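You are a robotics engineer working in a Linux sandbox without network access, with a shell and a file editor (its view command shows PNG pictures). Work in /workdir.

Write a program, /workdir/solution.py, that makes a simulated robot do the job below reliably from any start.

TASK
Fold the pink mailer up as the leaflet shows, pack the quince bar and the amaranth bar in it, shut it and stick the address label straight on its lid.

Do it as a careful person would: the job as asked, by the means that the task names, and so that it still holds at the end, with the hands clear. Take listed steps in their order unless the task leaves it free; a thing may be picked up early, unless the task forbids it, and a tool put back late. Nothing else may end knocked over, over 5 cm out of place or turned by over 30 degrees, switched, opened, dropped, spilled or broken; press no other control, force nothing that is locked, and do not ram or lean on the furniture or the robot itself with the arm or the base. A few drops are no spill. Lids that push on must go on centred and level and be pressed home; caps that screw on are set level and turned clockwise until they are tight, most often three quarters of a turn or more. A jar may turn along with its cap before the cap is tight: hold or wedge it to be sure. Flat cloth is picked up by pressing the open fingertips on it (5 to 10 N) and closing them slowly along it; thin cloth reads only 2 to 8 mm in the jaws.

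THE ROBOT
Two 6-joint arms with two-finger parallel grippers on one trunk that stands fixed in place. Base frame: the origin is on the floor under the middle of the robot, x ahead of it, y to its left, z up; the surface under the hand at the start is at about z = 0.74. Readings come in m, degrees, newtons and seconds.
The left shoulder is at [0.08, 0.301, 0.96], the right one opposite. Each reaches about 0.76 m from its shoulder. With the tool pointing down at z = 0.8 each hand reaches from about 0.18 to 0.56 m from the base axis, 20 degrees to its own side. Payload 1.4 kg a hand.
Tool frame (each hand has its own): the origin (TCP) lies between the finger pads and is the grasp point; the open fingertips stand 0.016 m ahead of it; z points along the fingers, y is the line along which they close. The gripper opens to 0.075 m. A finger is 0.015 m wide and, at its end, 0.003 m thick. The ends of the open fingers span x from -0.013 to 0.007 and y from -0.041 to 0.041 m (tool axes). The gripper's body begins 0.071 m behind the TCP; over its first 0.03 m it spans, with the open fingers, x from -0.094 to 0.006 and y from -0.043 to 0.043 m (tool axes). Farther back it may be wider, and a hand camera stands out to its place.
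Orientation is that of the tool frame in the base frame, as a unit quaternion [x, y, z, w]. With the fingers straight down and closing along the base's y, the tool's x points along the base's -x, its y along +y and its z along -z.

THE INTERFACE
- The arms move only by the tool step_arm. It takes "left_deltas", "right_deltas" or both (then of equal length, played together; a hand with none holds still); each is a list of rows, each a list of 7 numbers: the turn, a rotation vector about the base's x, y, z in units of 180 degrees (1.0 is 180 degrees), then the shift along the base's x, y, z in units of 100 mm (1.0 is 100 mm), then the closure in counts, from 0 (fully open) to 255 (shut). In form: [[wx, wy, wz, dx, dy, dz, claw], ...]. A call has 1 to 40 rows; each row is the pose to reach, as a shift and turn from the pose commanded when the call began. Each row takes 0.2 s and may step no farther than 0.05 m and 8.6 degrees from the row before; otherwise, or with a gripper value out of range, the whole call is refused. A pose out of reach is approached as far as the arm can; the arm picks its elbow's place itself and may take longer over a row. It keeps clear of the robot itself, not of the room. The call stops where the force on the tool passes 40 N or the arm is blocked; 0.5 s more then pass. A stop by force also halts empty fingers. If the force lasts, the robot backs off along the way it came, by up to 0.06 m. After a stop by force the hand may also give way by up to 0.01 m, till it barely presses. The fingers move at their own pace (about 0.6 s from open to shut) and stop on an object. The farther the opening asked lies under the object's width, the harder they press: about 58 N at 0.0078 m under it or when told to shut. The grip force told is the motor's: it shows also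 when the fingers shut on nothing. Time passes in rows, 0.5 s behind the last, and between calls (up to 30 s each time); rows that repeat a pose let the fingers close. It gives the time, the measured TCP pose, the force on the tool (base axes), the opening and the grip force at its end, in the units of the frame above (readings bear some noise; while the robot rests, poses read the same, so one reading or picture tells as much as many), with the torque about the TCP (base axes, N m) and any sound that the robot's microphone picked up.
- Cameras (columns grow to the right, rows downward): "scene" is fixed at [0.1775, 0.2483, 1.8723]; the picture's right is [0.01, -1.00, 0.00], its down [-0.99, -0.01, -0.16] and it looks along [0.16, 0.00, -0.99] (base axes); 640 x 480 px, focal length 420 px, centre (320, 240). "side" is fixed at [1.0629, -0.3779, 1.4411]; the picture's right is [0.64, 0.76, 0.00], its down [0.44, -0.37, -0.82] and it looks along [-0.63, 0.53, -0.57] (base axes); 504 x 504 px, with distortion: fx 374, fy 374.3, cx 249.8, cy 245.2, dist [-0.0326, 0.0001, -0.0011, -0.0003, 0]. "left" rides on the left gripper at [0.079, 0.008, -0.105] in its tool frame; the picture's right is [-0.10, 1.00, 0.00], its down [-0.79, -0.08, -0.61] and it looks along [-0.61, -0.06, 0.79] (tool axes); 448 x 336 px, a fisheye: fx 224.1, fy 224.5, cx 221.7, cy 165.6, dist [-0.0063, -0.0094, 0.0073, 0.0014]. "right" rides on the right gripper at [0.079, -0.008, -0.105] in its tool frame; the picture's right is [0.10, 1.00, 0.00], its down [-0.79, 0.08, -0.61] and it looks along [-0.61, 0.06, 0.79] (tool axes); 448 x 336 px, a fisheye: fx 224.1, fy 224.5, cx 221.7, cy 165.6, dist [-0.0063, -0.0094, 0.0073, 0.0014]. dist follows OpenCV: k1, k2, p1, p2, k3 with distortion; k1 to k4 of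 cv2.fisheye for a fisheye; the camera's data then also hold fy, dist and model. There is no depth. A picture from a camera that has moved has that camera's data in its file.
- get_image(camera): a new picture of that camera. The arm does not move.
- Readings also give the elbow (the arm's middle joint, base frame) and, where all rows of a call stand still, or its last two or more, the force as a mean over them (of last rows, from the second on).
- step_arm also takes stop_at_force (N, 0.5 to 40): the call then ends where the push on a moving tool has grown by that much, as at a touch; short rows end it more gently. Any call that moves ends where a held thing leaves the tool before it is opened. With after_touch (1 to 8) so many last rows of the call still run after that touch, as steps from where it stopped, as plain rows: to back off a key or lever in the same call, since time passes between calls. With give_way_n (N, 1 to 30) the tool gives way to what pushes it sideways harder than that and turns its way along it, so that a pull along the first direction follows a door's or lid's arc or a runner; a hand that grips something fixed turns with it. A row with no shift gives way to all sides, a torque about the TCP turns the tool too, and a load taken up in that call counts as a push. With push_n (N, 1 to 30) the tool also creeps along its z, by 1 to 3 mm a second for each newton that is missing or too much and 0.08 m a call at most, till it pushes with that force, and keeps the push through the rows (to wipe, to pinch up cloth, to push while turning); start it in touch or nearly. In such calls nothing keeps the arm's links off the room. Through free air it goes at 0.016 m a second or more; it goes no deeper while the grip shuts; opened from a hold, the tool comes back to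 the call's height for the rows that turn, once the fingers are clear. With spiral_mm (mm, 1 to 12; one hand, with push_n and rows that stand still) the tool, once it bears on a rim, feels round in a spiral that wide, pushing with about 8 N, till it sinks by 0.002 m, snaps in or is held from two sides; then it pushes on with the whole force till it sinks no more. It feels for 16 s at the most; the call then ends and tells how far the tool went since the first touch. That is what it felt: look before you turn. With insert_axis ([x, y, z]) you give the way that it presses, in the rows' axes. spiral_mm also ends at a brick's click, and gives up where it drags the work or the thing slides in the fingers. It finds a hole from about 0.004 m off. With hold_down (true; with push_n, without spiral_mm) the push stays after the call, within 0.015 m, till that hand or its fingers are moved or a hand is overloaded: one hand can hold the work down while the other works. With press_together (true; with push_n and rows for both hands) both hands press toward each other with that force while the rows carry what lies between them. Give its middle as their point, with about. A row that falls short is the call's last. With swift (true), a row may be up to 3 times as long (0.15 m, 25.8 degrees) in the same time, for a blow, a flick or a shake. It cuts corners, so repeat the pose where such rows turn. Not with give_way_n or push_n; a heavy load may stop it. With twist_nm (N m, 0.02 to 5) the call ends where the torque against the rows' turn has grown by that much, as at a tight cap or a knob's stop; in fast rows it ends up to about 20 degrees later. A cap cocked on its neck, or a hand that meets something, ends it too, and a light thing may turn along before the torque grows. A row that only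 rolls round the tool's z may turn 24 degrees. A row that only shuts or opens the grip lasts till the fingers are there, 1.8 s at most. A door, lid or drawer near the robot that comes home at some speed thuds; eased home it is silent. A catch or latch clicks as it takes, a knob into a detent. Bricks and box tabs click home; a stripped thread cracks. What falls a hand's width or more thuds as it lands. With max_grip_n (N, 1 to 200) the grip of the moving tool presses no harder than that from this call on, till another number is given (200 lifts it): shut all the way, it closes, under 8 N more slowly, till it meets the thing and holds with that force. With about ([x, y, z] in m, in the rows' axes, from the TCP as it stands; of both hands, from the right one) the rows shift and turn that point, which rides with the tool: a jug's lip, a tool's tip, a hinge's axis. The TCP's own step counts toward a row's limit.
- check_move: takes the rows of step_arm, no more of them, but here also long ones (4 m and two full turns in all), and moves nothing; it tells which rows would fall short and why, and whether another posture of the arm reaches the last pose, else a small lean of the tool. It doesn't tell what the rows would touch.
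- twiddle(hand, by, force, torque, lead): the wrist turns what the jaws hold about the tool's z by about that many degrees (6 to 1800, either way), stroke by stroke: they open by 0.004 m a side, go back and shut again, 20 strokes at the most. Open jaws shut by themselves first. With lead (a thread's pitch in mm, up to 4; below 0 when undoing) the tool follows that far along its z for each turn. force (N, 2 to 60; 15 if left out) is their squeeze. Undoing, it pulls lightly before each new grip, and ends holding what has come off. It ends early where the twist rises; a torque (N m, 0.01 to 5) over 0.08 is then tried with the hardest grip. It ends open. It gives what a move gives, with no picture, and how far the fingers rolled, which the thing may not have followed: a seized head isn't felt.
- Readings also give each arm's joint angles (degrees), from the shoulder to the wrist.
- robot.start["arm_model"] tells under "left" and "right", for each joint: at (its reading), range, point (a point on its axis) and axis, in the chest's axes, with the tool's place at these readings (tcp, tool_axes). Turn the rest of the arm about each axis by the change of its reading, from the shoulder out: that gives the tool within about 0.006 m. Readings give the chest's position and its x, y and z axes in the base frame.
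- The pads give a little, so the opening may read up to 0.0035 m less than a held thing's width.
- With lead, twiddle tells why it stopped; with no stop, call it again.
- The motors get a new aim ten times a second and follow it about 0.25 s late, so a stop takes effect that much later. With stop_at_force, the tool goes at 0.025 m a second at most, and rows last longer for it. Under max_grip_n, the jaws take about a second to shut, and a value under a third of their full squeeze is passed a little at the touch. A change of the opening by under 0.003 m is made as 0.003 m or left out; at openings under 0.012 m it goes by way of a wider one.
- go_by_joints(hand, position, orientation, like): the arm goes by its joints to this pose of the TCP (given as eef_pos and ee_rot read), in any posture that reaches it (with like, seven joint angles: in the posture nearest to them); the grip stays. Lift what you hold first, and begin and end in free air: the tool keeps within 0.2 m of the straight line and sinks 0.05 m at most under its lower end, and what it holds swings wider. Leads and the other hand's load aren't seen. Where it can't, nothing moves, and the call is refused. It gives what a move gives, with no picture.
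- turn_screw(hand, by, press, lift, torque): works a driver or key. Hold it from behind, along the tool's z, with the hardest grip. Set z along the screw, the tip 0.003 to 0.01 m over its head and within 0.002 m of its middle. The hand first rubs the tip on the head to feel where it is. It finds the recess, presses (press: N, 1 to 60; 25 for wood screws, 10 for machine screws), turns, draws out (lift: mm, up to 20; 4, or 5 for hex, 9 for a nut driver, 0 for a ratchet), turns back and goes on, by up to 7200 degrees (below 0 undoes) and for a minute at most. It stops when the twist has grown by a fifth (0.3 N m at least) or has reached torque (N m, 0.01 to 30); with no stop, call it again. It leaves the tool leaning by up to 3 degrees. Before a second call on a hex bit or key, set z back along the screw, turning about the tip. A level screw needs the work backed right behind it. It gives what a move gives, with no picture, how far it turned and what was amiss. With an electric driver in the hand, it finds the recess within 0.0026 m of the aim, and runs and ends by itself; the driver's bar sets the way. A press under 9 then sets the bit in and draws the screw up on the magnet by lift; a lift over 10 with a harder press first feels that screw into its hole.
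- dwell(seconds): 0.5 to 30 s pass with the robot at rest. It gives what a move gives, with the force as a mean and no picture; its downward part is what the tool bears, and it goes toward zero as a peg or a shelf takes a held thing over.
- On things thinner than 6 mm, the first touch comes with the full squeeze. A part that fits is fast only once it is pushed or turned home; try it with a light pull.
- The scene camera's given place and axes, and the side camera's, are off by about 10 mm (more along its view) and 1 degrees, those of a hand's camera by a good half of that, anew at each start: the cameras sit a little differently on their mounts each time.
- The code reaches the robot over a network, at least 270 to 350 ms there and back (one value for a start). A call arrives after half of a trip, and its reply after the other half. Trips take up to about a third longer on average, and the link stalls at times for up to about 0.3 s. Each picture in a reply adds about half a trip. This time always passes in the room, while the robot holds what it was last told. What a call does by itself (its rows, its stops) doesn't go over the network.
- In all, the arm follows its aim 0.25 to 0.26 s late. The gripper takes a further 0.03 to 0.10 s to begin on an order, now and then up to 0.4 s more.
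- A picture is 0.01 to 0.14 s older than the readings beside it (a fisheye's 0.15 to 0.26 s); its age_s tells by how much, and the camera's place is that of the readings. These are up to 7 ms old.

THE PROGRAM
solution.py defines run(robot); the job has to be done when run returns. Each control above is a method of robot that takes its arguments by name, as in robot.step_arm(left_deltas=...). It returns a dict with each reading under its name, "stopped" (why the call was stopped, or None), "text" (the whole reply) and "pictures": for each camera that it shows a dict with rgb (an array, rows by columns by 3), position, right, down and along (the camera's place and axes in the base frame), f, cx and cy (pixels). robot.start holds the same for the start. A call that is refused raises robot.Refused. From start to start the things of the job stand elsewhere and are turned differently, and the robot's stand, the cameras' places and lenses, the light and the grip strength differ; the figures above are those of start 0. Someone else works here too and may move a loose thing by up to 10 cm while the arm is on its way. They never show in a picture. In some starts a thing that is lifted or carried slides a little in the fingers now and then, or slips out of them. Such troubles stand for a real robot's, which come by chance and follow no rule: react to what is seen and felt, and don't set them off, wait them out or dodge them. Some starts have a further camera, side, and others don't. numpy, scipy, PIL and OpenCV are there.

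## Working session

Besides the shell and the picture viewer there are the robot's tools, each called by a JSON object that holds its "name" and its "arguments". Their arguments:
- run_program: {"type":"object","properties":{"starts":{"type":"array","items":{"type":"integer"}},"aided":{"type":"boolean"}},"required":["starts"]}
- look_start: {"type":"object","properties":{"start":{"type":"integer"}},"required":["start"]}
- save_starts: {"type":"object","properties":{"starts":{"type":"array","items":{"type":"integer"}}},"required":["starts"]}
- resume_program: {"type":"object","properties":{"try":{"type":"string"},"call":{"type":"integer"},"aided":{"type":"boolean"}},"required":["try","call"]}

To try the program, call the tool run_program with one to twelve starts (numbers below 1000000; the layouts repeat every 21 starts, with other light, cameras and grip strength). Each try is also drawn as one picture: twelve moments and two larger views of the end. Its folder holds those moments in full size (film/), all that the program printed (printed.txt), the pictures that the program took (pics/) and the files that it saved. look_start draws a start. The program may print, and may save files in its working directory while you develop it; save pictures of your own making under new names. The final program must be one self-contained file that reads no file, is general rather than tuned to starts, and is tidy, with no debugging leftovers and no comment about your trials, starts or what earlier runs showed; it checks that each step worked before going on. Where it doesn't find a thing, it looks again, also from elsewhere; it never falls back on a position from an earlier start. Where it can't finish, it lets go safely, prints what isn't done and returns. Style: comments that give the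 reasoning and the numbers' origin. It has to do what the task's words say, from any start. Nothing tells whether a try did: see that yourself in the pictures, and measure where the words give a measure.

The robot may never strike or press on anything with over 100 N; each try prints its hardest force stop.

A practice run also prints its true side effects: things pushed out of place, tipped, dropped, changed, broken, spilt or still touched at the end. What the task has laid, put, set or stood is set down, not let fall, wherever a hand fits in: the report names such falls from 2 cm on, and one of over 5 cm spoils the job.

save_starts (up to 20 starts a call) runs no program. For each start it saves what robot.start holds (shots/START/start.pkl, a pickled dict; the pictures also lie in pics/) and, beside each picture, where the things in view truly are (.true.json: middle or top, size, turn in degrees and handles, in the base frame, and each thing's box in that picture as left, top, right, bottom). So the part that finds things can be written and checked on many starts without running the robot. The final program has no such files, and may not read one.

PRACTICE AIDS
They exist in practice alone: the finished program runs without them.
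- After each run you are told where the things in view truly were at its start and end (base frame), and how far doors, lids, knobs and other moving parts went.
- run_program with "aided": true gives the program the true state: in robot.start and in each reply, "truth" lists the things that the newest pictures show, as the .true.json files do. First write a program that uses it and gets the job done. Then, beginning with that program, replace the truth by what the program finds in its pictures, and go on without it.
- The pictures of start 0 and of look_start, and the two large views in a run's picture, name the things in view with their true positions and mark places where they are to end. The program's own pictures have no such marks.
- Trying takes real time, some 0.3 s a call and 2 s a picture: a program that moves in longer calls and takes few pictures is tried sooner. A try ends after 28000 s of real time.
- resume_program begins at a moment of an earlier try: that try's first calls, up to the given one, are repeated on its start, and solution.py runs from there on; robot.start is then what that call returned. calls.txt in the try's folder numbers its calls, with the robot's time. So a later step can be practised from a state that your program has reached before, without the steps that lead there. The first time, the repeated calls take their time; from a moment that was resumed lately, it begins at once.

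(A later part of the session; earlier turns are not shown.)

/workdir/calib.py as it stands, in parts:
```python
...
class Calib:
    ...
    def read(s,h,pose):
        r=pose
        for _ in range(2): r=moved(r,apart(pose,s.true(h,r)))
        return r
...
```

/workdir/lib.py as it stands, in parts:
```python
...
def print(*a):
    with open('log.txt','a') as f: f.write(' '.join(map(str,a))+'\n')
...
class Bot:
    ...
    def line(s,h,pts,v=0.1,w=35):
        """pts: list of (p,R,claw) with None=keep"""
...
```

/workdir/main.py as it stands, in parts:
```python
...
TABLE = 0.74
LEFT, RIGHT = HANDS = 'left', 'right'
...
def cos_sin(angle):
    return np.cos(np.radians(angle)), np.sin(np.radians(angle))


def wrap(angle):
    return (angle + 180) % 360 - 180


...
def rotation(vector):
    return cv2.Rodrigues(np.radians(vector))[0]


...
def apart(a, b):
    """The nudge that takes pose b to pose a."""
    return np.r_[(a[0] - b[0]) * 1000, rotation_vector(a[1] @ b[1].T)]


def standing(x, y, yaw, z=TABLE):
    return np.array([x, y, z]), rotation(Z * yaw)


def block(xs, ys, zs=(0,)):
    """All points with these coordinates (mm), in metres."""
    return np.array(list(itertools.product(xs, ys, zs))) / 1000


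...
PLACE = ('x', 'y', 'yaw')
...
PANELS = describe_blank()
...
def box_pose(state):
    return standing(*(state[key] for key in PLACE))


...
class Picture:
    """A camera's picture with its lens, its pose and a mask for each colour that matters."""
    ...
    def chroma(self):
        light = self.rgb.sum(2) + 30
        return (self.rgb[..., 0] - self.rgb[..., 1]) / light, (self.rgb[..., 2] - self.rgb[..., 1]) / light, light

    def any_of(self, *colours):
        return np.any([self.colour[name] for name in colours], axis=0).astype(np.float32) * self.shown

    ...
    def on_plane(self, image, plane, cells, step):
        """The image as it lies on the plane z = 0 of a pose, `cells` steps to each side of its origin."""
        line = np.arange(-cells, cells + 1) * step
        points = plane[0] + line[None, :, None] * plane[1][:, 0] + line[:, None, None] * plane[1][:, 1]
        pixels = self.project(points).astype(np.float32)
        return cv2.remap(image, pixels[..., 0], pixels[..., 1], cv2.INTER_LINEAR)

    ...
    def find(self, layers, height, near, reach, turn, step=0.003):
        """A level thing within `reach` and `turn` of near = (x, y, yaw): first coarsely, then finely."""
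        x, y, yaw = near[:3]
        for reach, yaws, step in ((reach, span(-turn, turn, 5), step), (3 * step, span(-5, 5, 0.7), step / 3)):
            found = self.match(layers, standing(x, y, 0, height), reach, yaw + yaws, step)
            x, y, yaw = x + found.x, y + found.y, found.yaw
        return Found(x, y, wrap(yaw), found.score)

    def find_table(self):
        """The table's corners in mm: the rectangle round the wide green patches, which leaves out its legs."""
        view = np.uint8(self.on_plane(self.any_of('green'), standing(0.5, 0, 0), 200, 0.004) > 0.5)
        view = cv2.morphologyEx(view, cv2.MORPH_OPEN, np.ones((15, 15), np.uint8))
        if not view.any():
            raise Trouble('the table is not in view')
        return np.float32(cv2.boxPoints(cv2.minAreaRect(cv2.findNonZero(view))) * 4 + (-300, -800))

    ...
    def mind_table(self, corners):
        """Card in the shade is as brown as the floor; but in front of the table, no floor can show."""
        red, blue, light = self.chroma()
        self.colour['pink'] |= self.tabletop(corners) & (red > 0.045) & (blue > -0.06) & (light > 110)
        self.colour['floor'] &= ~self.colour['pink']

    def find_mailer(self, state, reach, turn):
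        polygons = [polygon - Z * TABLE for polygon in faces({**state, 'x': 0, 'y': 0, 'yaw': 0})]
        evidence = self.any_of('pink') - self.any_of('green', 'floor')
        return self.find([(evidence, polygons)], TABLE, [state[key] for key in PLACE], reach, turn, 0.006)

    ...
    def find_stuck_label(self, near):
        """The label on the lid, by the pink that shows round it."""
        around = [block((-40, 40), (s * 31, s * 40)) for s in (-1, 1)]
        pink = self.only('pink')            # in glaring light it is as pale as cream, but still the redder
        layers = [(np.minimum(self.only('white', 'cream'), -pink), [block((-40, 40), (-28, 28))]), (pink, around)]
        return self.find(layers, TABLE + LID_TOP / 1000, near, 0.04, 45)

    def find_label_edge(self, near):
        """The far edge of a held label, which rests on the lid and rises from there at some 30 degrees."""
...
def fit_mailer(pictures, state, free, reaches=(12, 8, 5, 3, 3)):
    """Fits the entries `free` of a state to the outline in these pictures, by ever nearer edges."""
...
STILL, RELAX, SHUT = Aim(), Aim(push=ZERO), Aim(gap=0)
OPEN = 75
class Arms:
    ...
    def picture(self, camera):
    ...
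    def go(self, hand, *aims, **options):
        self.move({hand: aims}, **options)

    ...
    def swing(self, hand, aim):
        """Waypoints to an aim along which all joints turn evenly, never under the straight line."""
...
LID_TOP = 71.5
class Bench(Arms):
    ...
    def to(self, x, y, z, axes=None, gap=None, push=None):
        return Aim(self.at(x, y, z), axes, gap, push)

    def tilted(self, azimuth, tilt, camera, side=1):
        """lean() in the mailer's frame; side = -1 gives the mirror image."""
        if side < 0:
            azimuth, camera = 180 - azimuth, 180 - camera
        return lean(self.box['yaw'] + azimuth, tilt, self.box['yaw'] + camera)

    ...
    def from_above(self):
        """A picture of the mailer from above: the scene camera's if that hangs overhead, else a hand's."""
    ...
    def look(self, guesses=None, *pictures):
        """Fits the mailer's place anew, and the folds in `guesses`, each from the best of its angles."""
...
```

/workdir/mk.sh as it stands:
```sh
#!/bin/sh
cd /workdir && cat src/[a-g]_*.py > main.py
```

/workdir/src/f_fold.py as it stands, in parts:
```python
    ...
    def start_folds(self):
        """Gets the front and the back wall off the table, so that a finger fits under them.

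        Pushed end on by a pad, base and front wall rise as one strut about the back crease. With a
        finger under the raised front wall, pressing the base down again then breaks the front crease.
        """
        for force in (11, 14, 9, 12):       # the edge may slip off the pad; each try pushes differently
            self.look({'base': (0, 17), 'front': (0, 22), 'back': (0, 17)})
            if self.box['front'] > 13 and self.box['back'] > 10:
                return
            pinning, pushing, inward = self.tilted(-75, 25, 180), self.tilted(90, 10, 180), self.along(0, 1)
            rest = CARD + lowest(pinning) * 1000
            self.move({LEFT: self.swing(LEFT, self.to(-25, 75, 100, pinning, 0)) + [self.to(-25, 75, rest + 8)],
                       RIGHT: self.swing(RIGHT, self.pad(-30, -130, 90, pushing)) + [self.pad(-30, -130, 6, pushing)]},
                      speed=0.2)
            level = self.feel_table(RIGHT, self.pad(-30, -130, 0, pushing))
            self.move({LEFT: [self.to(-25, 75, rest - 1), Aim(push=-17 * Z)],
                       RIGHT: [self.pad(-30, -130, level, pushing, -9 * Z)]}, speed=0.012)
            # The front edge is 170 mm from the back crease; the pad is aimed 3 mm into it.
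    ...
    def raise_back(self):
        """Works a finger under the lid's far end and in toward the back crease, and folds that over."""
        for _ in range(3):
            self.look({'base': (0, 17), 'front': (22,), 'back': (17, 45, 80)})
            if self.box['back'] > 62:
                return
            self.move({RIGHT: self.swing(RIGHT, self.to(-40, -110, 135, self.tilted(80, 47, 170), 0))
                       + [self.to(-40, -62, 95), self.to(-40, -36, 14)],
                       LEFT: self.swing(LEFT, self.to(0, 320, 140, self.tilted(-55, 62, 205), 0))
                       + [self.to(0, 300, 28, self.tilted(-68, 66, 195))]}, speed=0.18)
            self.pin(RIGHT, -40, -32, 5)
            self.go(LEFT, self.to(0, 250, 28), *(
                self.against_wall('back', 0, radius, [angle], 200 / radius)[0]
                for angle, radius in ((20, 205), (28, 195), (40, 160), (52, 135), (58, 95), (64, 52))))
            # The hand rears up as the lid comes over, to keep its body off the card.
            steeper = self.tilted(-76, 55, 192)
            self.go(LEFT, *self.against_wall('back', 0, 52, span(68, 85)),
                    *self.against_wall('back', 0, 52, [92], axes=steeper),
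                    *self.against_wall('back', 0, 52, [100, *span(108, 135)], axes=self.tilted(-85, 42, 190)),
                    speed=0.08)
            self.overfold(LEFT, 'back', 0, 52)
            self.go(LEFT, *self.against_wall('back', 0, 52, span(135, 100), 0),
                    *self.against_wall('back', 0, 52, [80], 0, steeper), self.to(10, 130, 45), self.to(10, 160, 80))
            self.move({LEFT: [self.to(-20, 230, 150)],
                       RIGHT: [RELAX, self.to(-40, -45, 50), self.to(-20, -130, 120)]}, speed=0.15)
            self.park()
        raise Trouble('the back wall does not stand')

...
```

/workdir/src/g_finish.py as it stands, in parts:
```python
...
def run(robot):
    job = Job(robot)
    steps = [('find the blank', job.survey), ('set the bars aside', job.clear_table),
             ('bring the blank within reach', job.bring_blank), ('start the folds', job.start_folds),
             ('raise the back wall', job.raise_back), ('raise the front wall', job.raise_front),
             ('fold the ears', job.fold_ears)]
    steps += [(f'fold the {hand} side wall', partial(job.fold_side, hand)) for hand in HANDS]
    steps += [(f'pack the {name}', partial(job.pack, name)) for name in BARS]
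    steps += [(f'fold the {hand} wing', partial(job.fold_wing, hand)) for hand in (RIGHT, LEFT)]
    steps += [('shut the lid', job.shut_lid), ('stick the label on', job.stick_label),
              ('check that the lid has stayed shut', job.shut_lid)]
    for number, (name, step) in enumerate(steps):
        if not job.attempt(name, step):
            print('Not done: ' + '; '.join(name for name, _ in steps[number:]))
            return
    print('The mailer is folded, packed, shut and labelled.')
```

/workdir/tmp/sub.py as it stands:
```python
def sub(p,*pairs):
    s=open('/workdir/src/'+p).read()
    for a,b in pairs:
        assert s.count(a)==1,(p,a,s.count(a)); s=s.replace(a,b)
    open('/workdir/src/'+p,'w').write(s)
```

View /workdir/tmp/m.png

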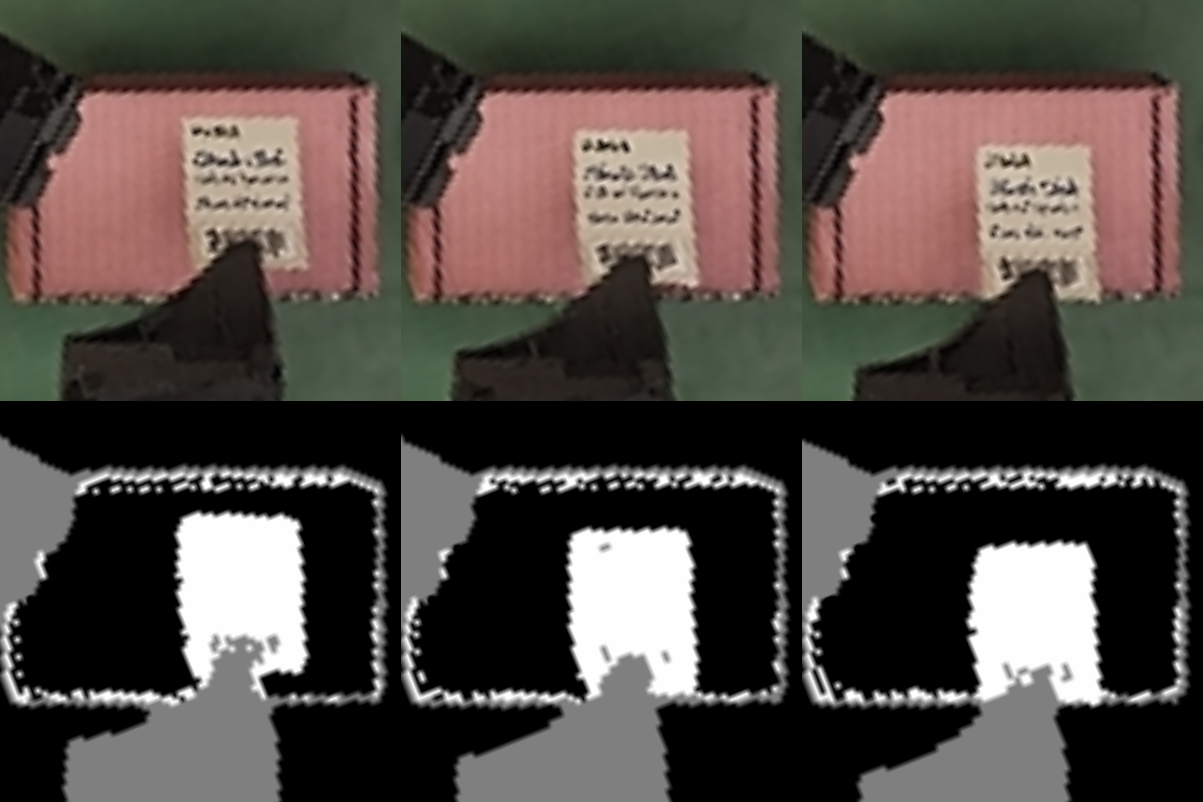

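```bash
cd /workdir; cat > tmp/edgeset.py <<'E'
import sys, json, glob, os, pickle, numpy as np, cv2
sys.path.insert(0,'/workdir')
from main import *
from multiprocessing import Pool
def load(f):
    j=json.load(open(f[:-4]+'.json')); j['rgb']=cv2.imread(f)[...,::-1].copy(); return Picture(j)
def one(d):
    try:
        if 'labelled' not in open(d+'/printed.txt').read(): return None
        fs=sorted(glob.glob(d+'/pics/*_scene.png')); ns=[int(os.path.basename(f).split('_')[0]) for f in fs]
        k=max(i for i in range(len(ns)-1) if ns[i+1]-ns[i]==17)
        p=load(fs[k+1]); table=p.find_table(); p.mind_table(table)
        st={n:90 for n in PANELS if n!='base'}; st.update(x=0.40,y=0.06,yaw=-70)
        f=p.find_mailer(st,0.1,35); st.update(zip(PLACE,f)); st=fit_mailer([p],st,PLACE)
        o,a=box_pose(st); near=o+a@(0.017,0,0); s=p.find_stuck_label((*near[:2],st['yaw']+90))
        held=[fs[k]]
        while ns[k]-ns[k-1]==2: k-=1; held.insert(0,fs[k])
        return dict(d=d,st=st,stuck=(*((np.array([s.x,s.y,TABLE])-o)@a*1000)[:2],wrap(s.yaw-st['yaw']-90),s.score),held=held)
    except Exception as e: return None
if __name__=='__main__':
    ds=[d for d in sorted(glob.glob('runs/*_start*')) if int(d[5:].split('_')[0])>=118]
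    r=[x for x in Pool(8).map(one,ds) if x]; pickle.dump(r,open('tmp/edgeset.pkl','wb'))
    for x in r: print(x['d'][5:],np.round(x['stuck'],1),len(x['held']))
E
nproc; time python3 tmp/edgeset.py 2>&1 | cut -c1-70 | paste - - 
```

```text
2
121_start31 [17.5  4.  -2.7  1. ] 1	121_start35 [17.8 -1.2 -2.   0.8] 1
121_start40 [15.8 11.3  0.6  0.9] 1	123_start100 [17.8  4.9  0.7  0.9] 1
123_start101 [20.2 12.6 -2.   0.9] 1	123_start102 [12.3 14.  -0.   0.9] 1
123_start103 [17.9  4.9 -2.   1. ] 1	123_start104 [17.6 -2.1 -0.   0.8] 1
123_start105 [17.3  9.1 -3.4  0.9] 1	127_start31 [17.   0.  -0.7  1. ] 4
128_start101 [20.3  1.5 -0.   0.9] 1	128_start102 [18.7 -2.3 -0.   1. ] 2
128_start108 [16.4 -3.9  4.1  0.8] 3	128_start115 [18.4 -3.3 -0.   0.9] 2
128_start120 [18.1  0.8 -2.   0.9] 2	129_start106 [21.5 -2.2 -1.4  1. ] 1
129_start107 [17.2  1.  -1.4  1. ] 2	129_start109 [18.7 -1.  -2.6  0.9] 1
129_start110 [19.  -7.3 -1.4  0.9] 1	129_start138 [ 24.9 -43.6  -2.   -0.3] 1
135_start155 [20.  -0.5  4.1  0.8] 1	135_start156 [19.2 -5.4 -1.4  1. ] 1
135_start158 [15.3  2.3 -0.   0.9] 1	135_start160 [20.  -0.5 -2.   1. ] 1
135_start161 [19.1  0.7 -1.4  0.9] 1	140_start205 [18.2  0.8  2.6  0.9] 1
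140_start206 [22.1  0.1 -2.7  0.9] 1	140_start207 [18.1  0.9 -2.8  0.8] 2
140_start208 [20.2  1.6 -6.8  0.9] 3	140_start209 [17.4 -4.1  1.4  1. ] 2
140_start211 [19.6 -3.6  5.4  0.7] 1	140_start212 [16.9 -5.1  0.   0.9] 1
140_start213 [10.8 -7.1 -4.   0.9] 3	140_start214 [19.2 -2.3 -1.4  0.9] 1
140_start215 [17.8 -1.2  1.4  0.9] 2	140_start216 [22.3 -2.7 -2.   0.9] 1
141_start10523 [17.  -0.  -1.4  1. ] 2	141_start11575 [18.5 -4.   0.7  0.9] 2
141_start12627 [20.  -2.8  2.1  0.9] 2	141_start2107 [15.7 -9.9 -0.   0.9] 3
141_start3158 [17.   0.  -0.6  1. ] 2	141_start4210 [19.  -0.3 -0.   1. ] 1
141_start5262 [17.   0.   0.7  0.9] 1	141_start6315 [16.8  5.1 -1.4  0.9] 2
141_start7367 [16.8 -1.  -1.3  0.9] 3	141_start8419 [14.5 -2.6 -2.7  0.9] 1
141_start9471 [17.2 -4.1  2.   0.9] 1	
real	0m8.651s
user	0m15.837s
sys	0m0.665s
```

```bash
cd /workdir; cat > tmp/edge2.py <<'E'
import sys, json, glob, os, pickle, numpy as np, cv2
sys.path.insert(0,'/workdir'); sys.path.insert(0,'tmp')
from main import *
from edgeset import load
def rising(*ranges): return block(*ranges) @ rotation(30 * Y).T
def old(s,near): return s.find_label_edge(near)
def v1(self,near):
    pale = self.shown - 2 * self.any_of('pink', 'green', 'floor') - self.any_of('dark')
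    layers = [(pale, [rising((-45, 0), (-28, 28))]), (-pale, [block((0, 9), (-37, 37))]+[rising((-45, 0), (s * 28, s * 37)) for s in (-1, 1)])]
    return self.find(layers, TABLE + LID_TOP / 1000, near, 0.03, 25)
def soft(self):
    red=self.chroma()[0]; lid=np.median(red[self.colour['pink']])
    return np.clip((lid+0.025-2*red)/(lid-0.025),-1,1)*~self.colour['dark']-2*self.any_of('green')
def v2(self,near):
    pale=np.float32(soft(self))
    layers = [(pale, [rising((-45, 0), (-28, 28))]), (-pale, [block((0, 9), (-37, 37))]+[rising((-45, 0), (s * 28, s * 37)) for s in (-1, 1)])]
    return self.find(layers, TABLE + LID_TOP / 1000, near, 0.03, 25)
def v3(self,near):
    pale=np.float32(soft(self))
    layers = [(pale, [rising((-45, 0), (-27, 27))]), (-pale, [block((0, 9), (-27, 27))]),
                  (-pale, [rising((-45, 0), (s * 27, s * 36)) for s in (-1, 1)])]
    return self.find(layers, TABLE + LID_TOP / 1000, near, 0.03, 25)
V=[old,v1,v2,v3]; E=[]; tiles=[]
for x in pickle.load(open('tmp/edgeset.pkl','rb')):
    if x['stuck'][3]<0.5: continue
    st=x['st']; o,a=box_pose(st); near=o+a@(0.017,0.039,0); q=load(x['held'][-1]); row=[]
    pl=standing(st['x'],st['y'],st['yaw'],TABLE+0.0715)
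    v=np.ascontiguousarray(np.uint8(q.on_plane(np.float32(q.lens['rgb']),pl,130,0.0005)[::-1,:,::-1]))
    for f,col in zip(V,((0,0,255),(255,0,0),(0,200,0),None)):
        e=f(q,(*near[:2],st['yaw']+90)); p=(np.array([e.x,e.y,TABLE])-o)@a*1000; t=wrap(e.yaw-st['yaw']-90)
        row.append([p[0]-x['stuck'][0],p[1]-40-x['stuck'][1],t-x['stuck'][2],e.score])
        if col:
            c,s=cos_sin(t); cv2.line(v,*[(int(130+2*(p[0]+k*c)),int(130-2*(p[1]+k*s))) for k in (-28,28)],col,1)
    cv2.putText(v,x['d'][5:].replace('_start',' '),(2,12),0,0.4,(0,255,255),1); tiles.append(v[:180,40:])
    E.append(row); print(x['d'][5:].ljust(15),' | '.join('%3.0f %3.0f %3.0f %.2f'%tuple(r) for r in row))
E=np.array(E); print(np.round(E.mean(0),2)); print(np.round(E.std(0),2))
while len(tiles)%8: tiles.append(tiles[0]*0)
cv2.imwrite('tmp/m.png',np.vstack([np.hstack(tiles[i:i+8]) for i in range(0,len(tiles),8)]))
E
python3 tmp/edge2.py
```

```text
121_start31      -3 -11   3 0.75 |  -2 -12   1 0.87 |  -4 -11   5 0.68 |  -5  -8   5 0.59
121_start35       2   1  10 0.79 |   5   0   3 0.81 |   5  -1   5 0.50 |   3   0   7 0.53
121_start40      -2 -14   0 0.86 |  -1 -15  -3 0.87 |   1 -15  -6 0.66 |  -1 -14  -1 0.66
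123_start100     -5 -10  -2 0.81 |  -4 -12  -5 0.89 |  -6  -9  -1 0.69 |  -6  -8  -1 0.59
123_start101     -4   2  10 0.73 |   1  -0   1 0.77 |  -3  -5  13 0.63 |   0  -0   5 0.62
123_start102     -3 -11   5 0.80 |  -2 -11   1 0.86 |  -1 -12   5 0.66 |  -2 -10   5 0.61
123_start103     -0  -8   8 0.83 |   1 -10   5 0.88 |  -0  -8   8 0.72 |  -3  -5  13 0.65
123_start104     -2   2  -1 0.80 |  -4  -0   1 0.88 |  -3  -1   1 0.57 |  -3  -0  -1 0.58
123_start105      5 -12   7 0.83 |   5 -13   6 0.82 |   3 -13  10 0.57 |   2 -10   9 0.55
127_start31       1  -2   3 0.74 |  -2  -4  10 0.85 |  -2  -2  10 0.73 |  -3   4   9 0.63
128_start101     -1   0  -1 0.87 |  -1  -1  -1 0.89 |  -1   1  -1 0.76 |  -2   1   3 0.65
128_start102      0   2   1 0.86 |   1   1  -3 0.89 |  -0   3   1 0.77 |  -0   4   1 0.67
128_start108     -1   0  -4 0.90 |  -1  -1  -5 0.89 |  -1  -1  -1 0.67 |  -1   0  -2 0.70
128_start115     -2   4   5 0.77 |   1   3  -2 0.90 |  -2   5   5 0.71 |  -3  13   5 0.64
128_start120     -2   0   2 0.77 |   0  -1  -1 0.87 |  -2  -1   3 0.74 |  -1   0   2 0.66
129_start106     -0  -2  -1 0.86 |  -0  -2  -0 0.83 |  -1  -1  -0 0.76 |  -2   1   3 0.74
129_start107     -1  -1  -0 0.89 |  -2  -2   1 0.87 |  -1   0   1 0.78 |  -1   1  -0 0.76
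129_start109     -1   1   3 0.87 |   1  -0  -2 0.84 |  -2   3   4 0.68 |  -6   3   9 0.60
129_start110     -2   8   3 0.77 |  -2   6   3 0.89 |  -1   8   1 0.81 |  -2   9   3 0.70
135_start155     -1   1  -4 0.84 |   0  -0  -6 0.82 |   0   1  -6 0.66 |  -1   2  -3 0.67
135_start156     -7  11   9 0.77 |  -4  10   2 0.89 |  -5  11   5 0.79 |  -7  13   9 0.71
135_start158      3  -1  -3 0.78 |   2  -2   1 0.84 |  11   4 -17 0.60 |  15   5 -23 0.56
135_start160      1   2   0 0.80 |   0   1   1 0.89 |   1   2   1 0.71 |   4   3  -5 0.57
135_start161     -2  -1   4 0.86 |  -2  -2   4 0.90 |  -2   0   4 0.76 |  -2   1   4 0.69
140_start205     -1   0  -5 0.88 |  -2  -1  -3 0.86 |  -5   2   4 0.64 | -12   6  18 0.56
140_start206     -3   1   6 0.82 |  -2  -1   4 0.88 |  -4   2   7 0.74 | -10   5  20 0.64
140_start207     -2  -2   2 0.87 |  -1  -3   0 0.87 |  -3   0   5 0.73 |  -2   1   2 0.66
140_start208      3   9   0 0.73 |   5   4  -5 0.78 |   2   8   3 0.75 |   5  10  -1 0.70
140_start209     -2   5   4 0.77 |  -0   3  -1 0.88 |   1   5  -3 0.73 |  -2   6   4 0.61
140_start211      1   3  -9 0.85 |   1   1  -9 0.90 |   0  -1  -9 0.57 |   0   1  -8 0.60
140_start212     -1   3   2 0.82 |  -0   2   2 0.89 |  -1   2   2 0.71 |  -1   4   2 0.68
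140_start213      5   3   2 0.83 |   5   1  -1 0.90 |   6   2  -1 0.76 |   4   4   3 0.69
140_start214     -0   0   1 0.77 |  -1  -1   1 0.88 |  -1   2   1 0.80 |  -1   2   1 0.70
140_start215     -3  -0  -3 0.87 |  -3  -1  -1 0.88 |  -3  -0  -3 0.82 |  -5   1   1 0.74
140_start216     -1   2   2 0.85 |   0  -0   1 0.83 |  -2   2   5 0.67 |  -1   3   4 0.68
141_start10523   -1  -2   0 0.89 |  -2  -3   1 0.88 |  -2   0   1 0.78 |  -2   1   1 0.69
141_start11575   -1   3  -2 0.81 |  -0   1  -5 0.89 |  -2   7  -3 0.70 | -12  11  16 0.61
141_start12627    1   4  -2 0.78 |   1   4  -2 0.89 |   1   1  -2 0.59 |   1   2  -1 0.60
141_start2107    -1   9   1 0.64 |  -1   2   1 0.79 |  -1   3   1 0.79 |  -1   4   1 0.68
141_start3158    -3   3   4 0.83 |  -3   1   1 0.89 |  -5   3   8 0.72 |  -4   4   4 0.63
141_start4210    -4   5   6 0.72 |  -1   3   1 0.86 | -12  10  21 0.62 |  -7  16   8 0.57
141_start5262    -1   0   1 0.88 |  -1  -1   1 0.88 |  -1   1  -0 0.72 |  -9   7  17 0.58
141_start6315    -2  -5  -0 0.87 |  -2  -6   1 0.86 |  -2  -4   2 0.70 |  -3  -2   4 0.62
141_start7367     1  -1   1 0.87 |  -1  -2   5 0.86 |   1   2  -0 0.67 |   1   2   0 0.60
141_start8419    -1   2   3 0.87 |  -1   1   2 0.89 |  -1   2   2 0.76 |  -1   3   5 0.65
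141_start9471    -4   2   1 0.82 |  -2   0  -1 0.87 |  -3   3   2 0.70 |  -3   4   1 0.65
[[-0.95  0.15  1.49  0.82]
 [-0.45 -1.28  0.09  0.87]
 [-1.13  0.28  2.06  0.7 ]
 [-1.97  2.28  3.38  0.64]]
[[2.34 5.3  3.89 0.06]
 [2.26 4.92 3.27 0.03]
 [3.39 5.5  5.77 0.07]
 [4.44 5.92 7.04 0.05]]
```

View /workdir/tmp/m.png

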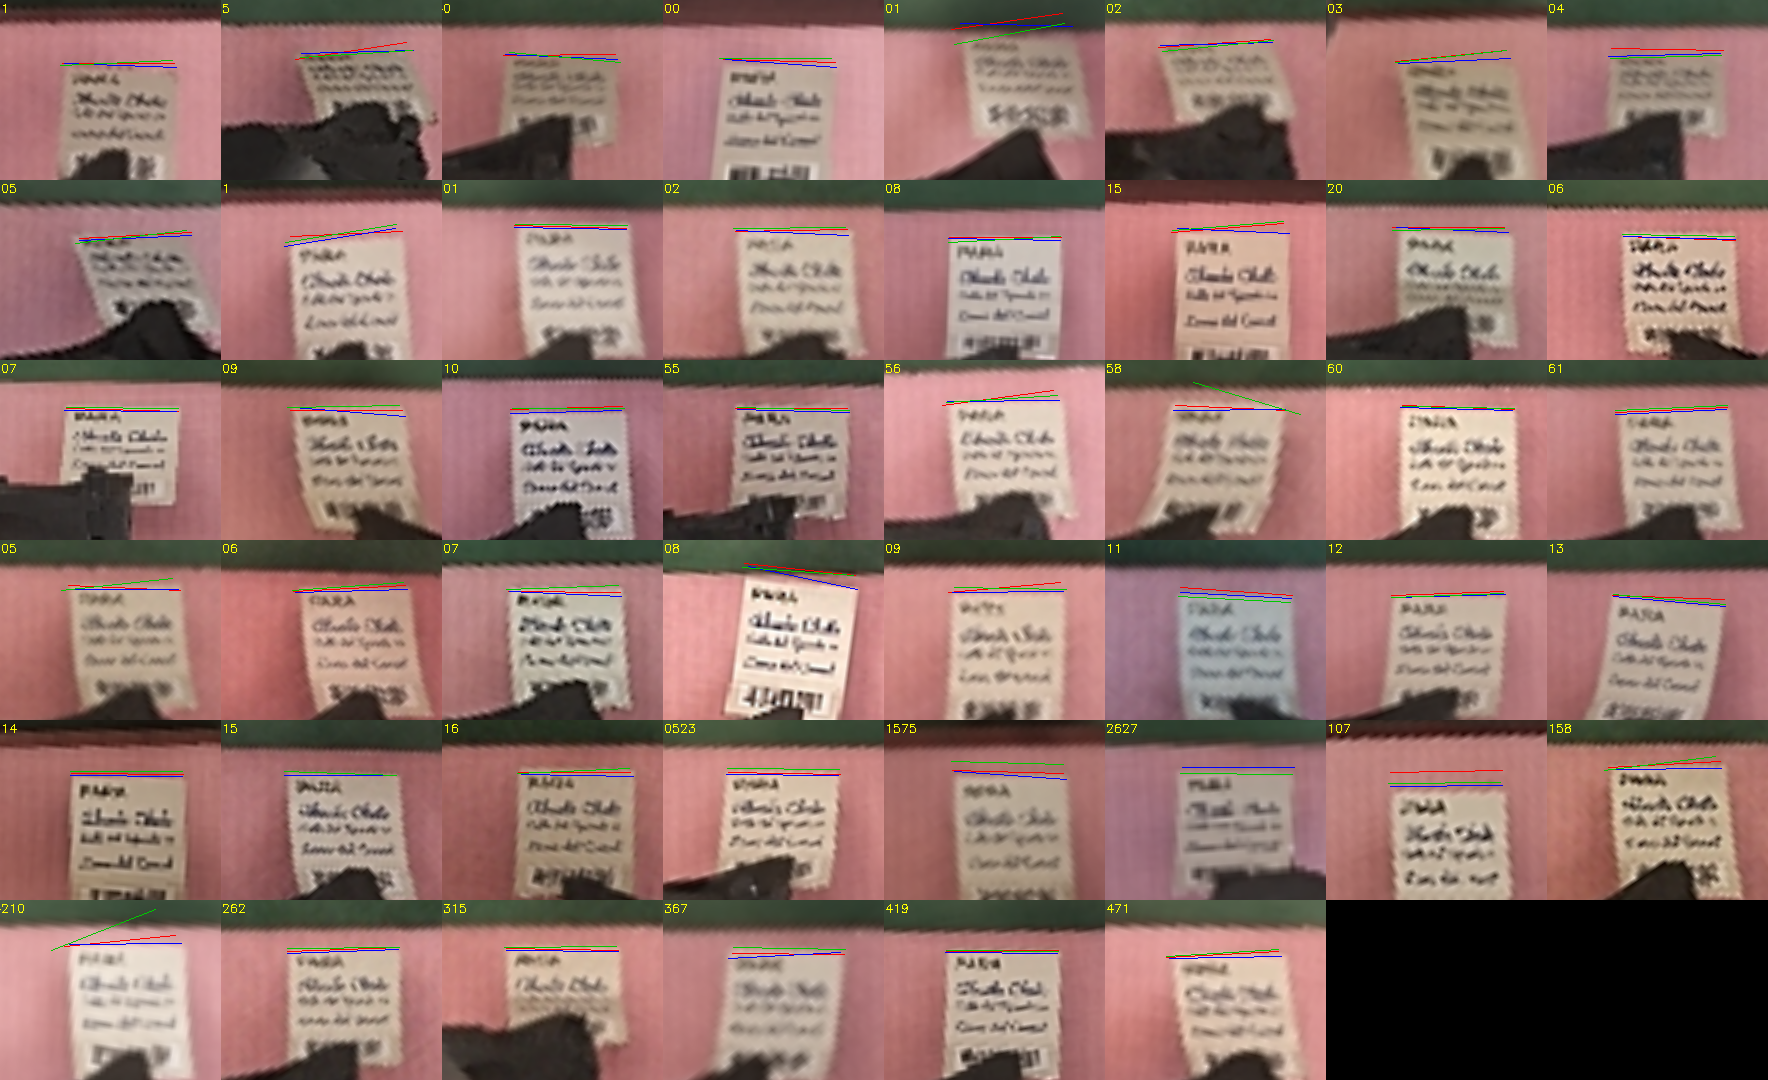

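```bash
cd /workdir/tmp; python3 - <<'E'
from sub import sub
sub('c_vision.py',("""        layers = [(pale, [rising((-45, 0), (-27, 27))]), (-pale, [block((0, 9), (-27, 27))]),
                  (-pale, [rising((-45, 0), (s * 27, s * 36)) for s in (-1, 1)])]
""","""        around = [block((0, 9), (-37, 37))] + [rising((-45, 0), (s * 28, s * 37)) for s in (-1, 1)]
        layers = [(pale, [rising((-45, 0), (-28, 28))]), (-pale, around)]
"""))
sub('f_fold.py',("""        for force in (11, 14, 9, 12):       # the edge may slip off the pad; each try pushes differently
            self.look({'base': (0, 17), 'front': (0, 22), 'back': (0, 17)})
            if self.box['front'] > 13 and self.box['back'] > 10:
                return
""","""        folds = {'base': (0, 17), 'front': (0, 22), 'back': (0, 17)}
        for force in (11, 14, 9, 12):       # the edge may slip off the pad; each try pushes differently
            # From above, a slightly raised blank may have the outline of a flat one; a second view tells them apart.
            top = self.from_above()
            self.go(RIGHT, *self.swing(RIGHT, self.to(30, -150, 120, self.tilted(86, 40, 180), OPEN)), STILL, speed=0.2)
            self.look(folds, top, self.picture(RIGHT))
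            if self.box['front'] > 13 and self.box['back'] > 10:
                return
"""),
("""            self.look({'base': (0, 17), 'front': (22,), 'back': (17, 45, 80)})
            if self.box['back'] > 62:
                return
""","""            self.look({'base': (0, 17), 'front': (0, 22), 'back': (0, 17, 45, 80)})
            if self.box['back'] > 62:
                return
            if self.box['back'] < 30:
                self.start_folds()
"""))
sub('g_finish.py',("""             ('bring the blank within reach', job.bring_blank), ('start the folds', job.start_folds),
             ('raise the back wall', job.raise_back), ('raise the front wall', job.raise_front),
             ('fold the ears', job.fold_ears)]""","""             ('bring the blank within reach', job.bring_blank), ('raise the back wall', job.raise_back),
             ('raise the front wall', job.raise_front), ('fold the ears', job.fold_ears)]"""))
E
cd ..; ./mk.sh; cat sm.sh; echo '{"until":"raise the front"}' > cfg.json
```

```text
#!/bin/sh
# sm.sh run: troubles, stops and the end state of each start
for d in /workdir/runs/$1_start*; do
  echo "$(basename $d) $(grep -c . $d/calls.txt) calls; $(grep -h '^Not done\|^The ' $d/printed.txt | cut -c1-60 | tr '\n' ' ')"
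  grep -h "TROUBLE\|STOP\|REFUSED\|REACH\|Traceback\|Error" $d/dev.log | sed "s/'//g" | cut -c1-${2:-170} | head -${3:-8}
done
```

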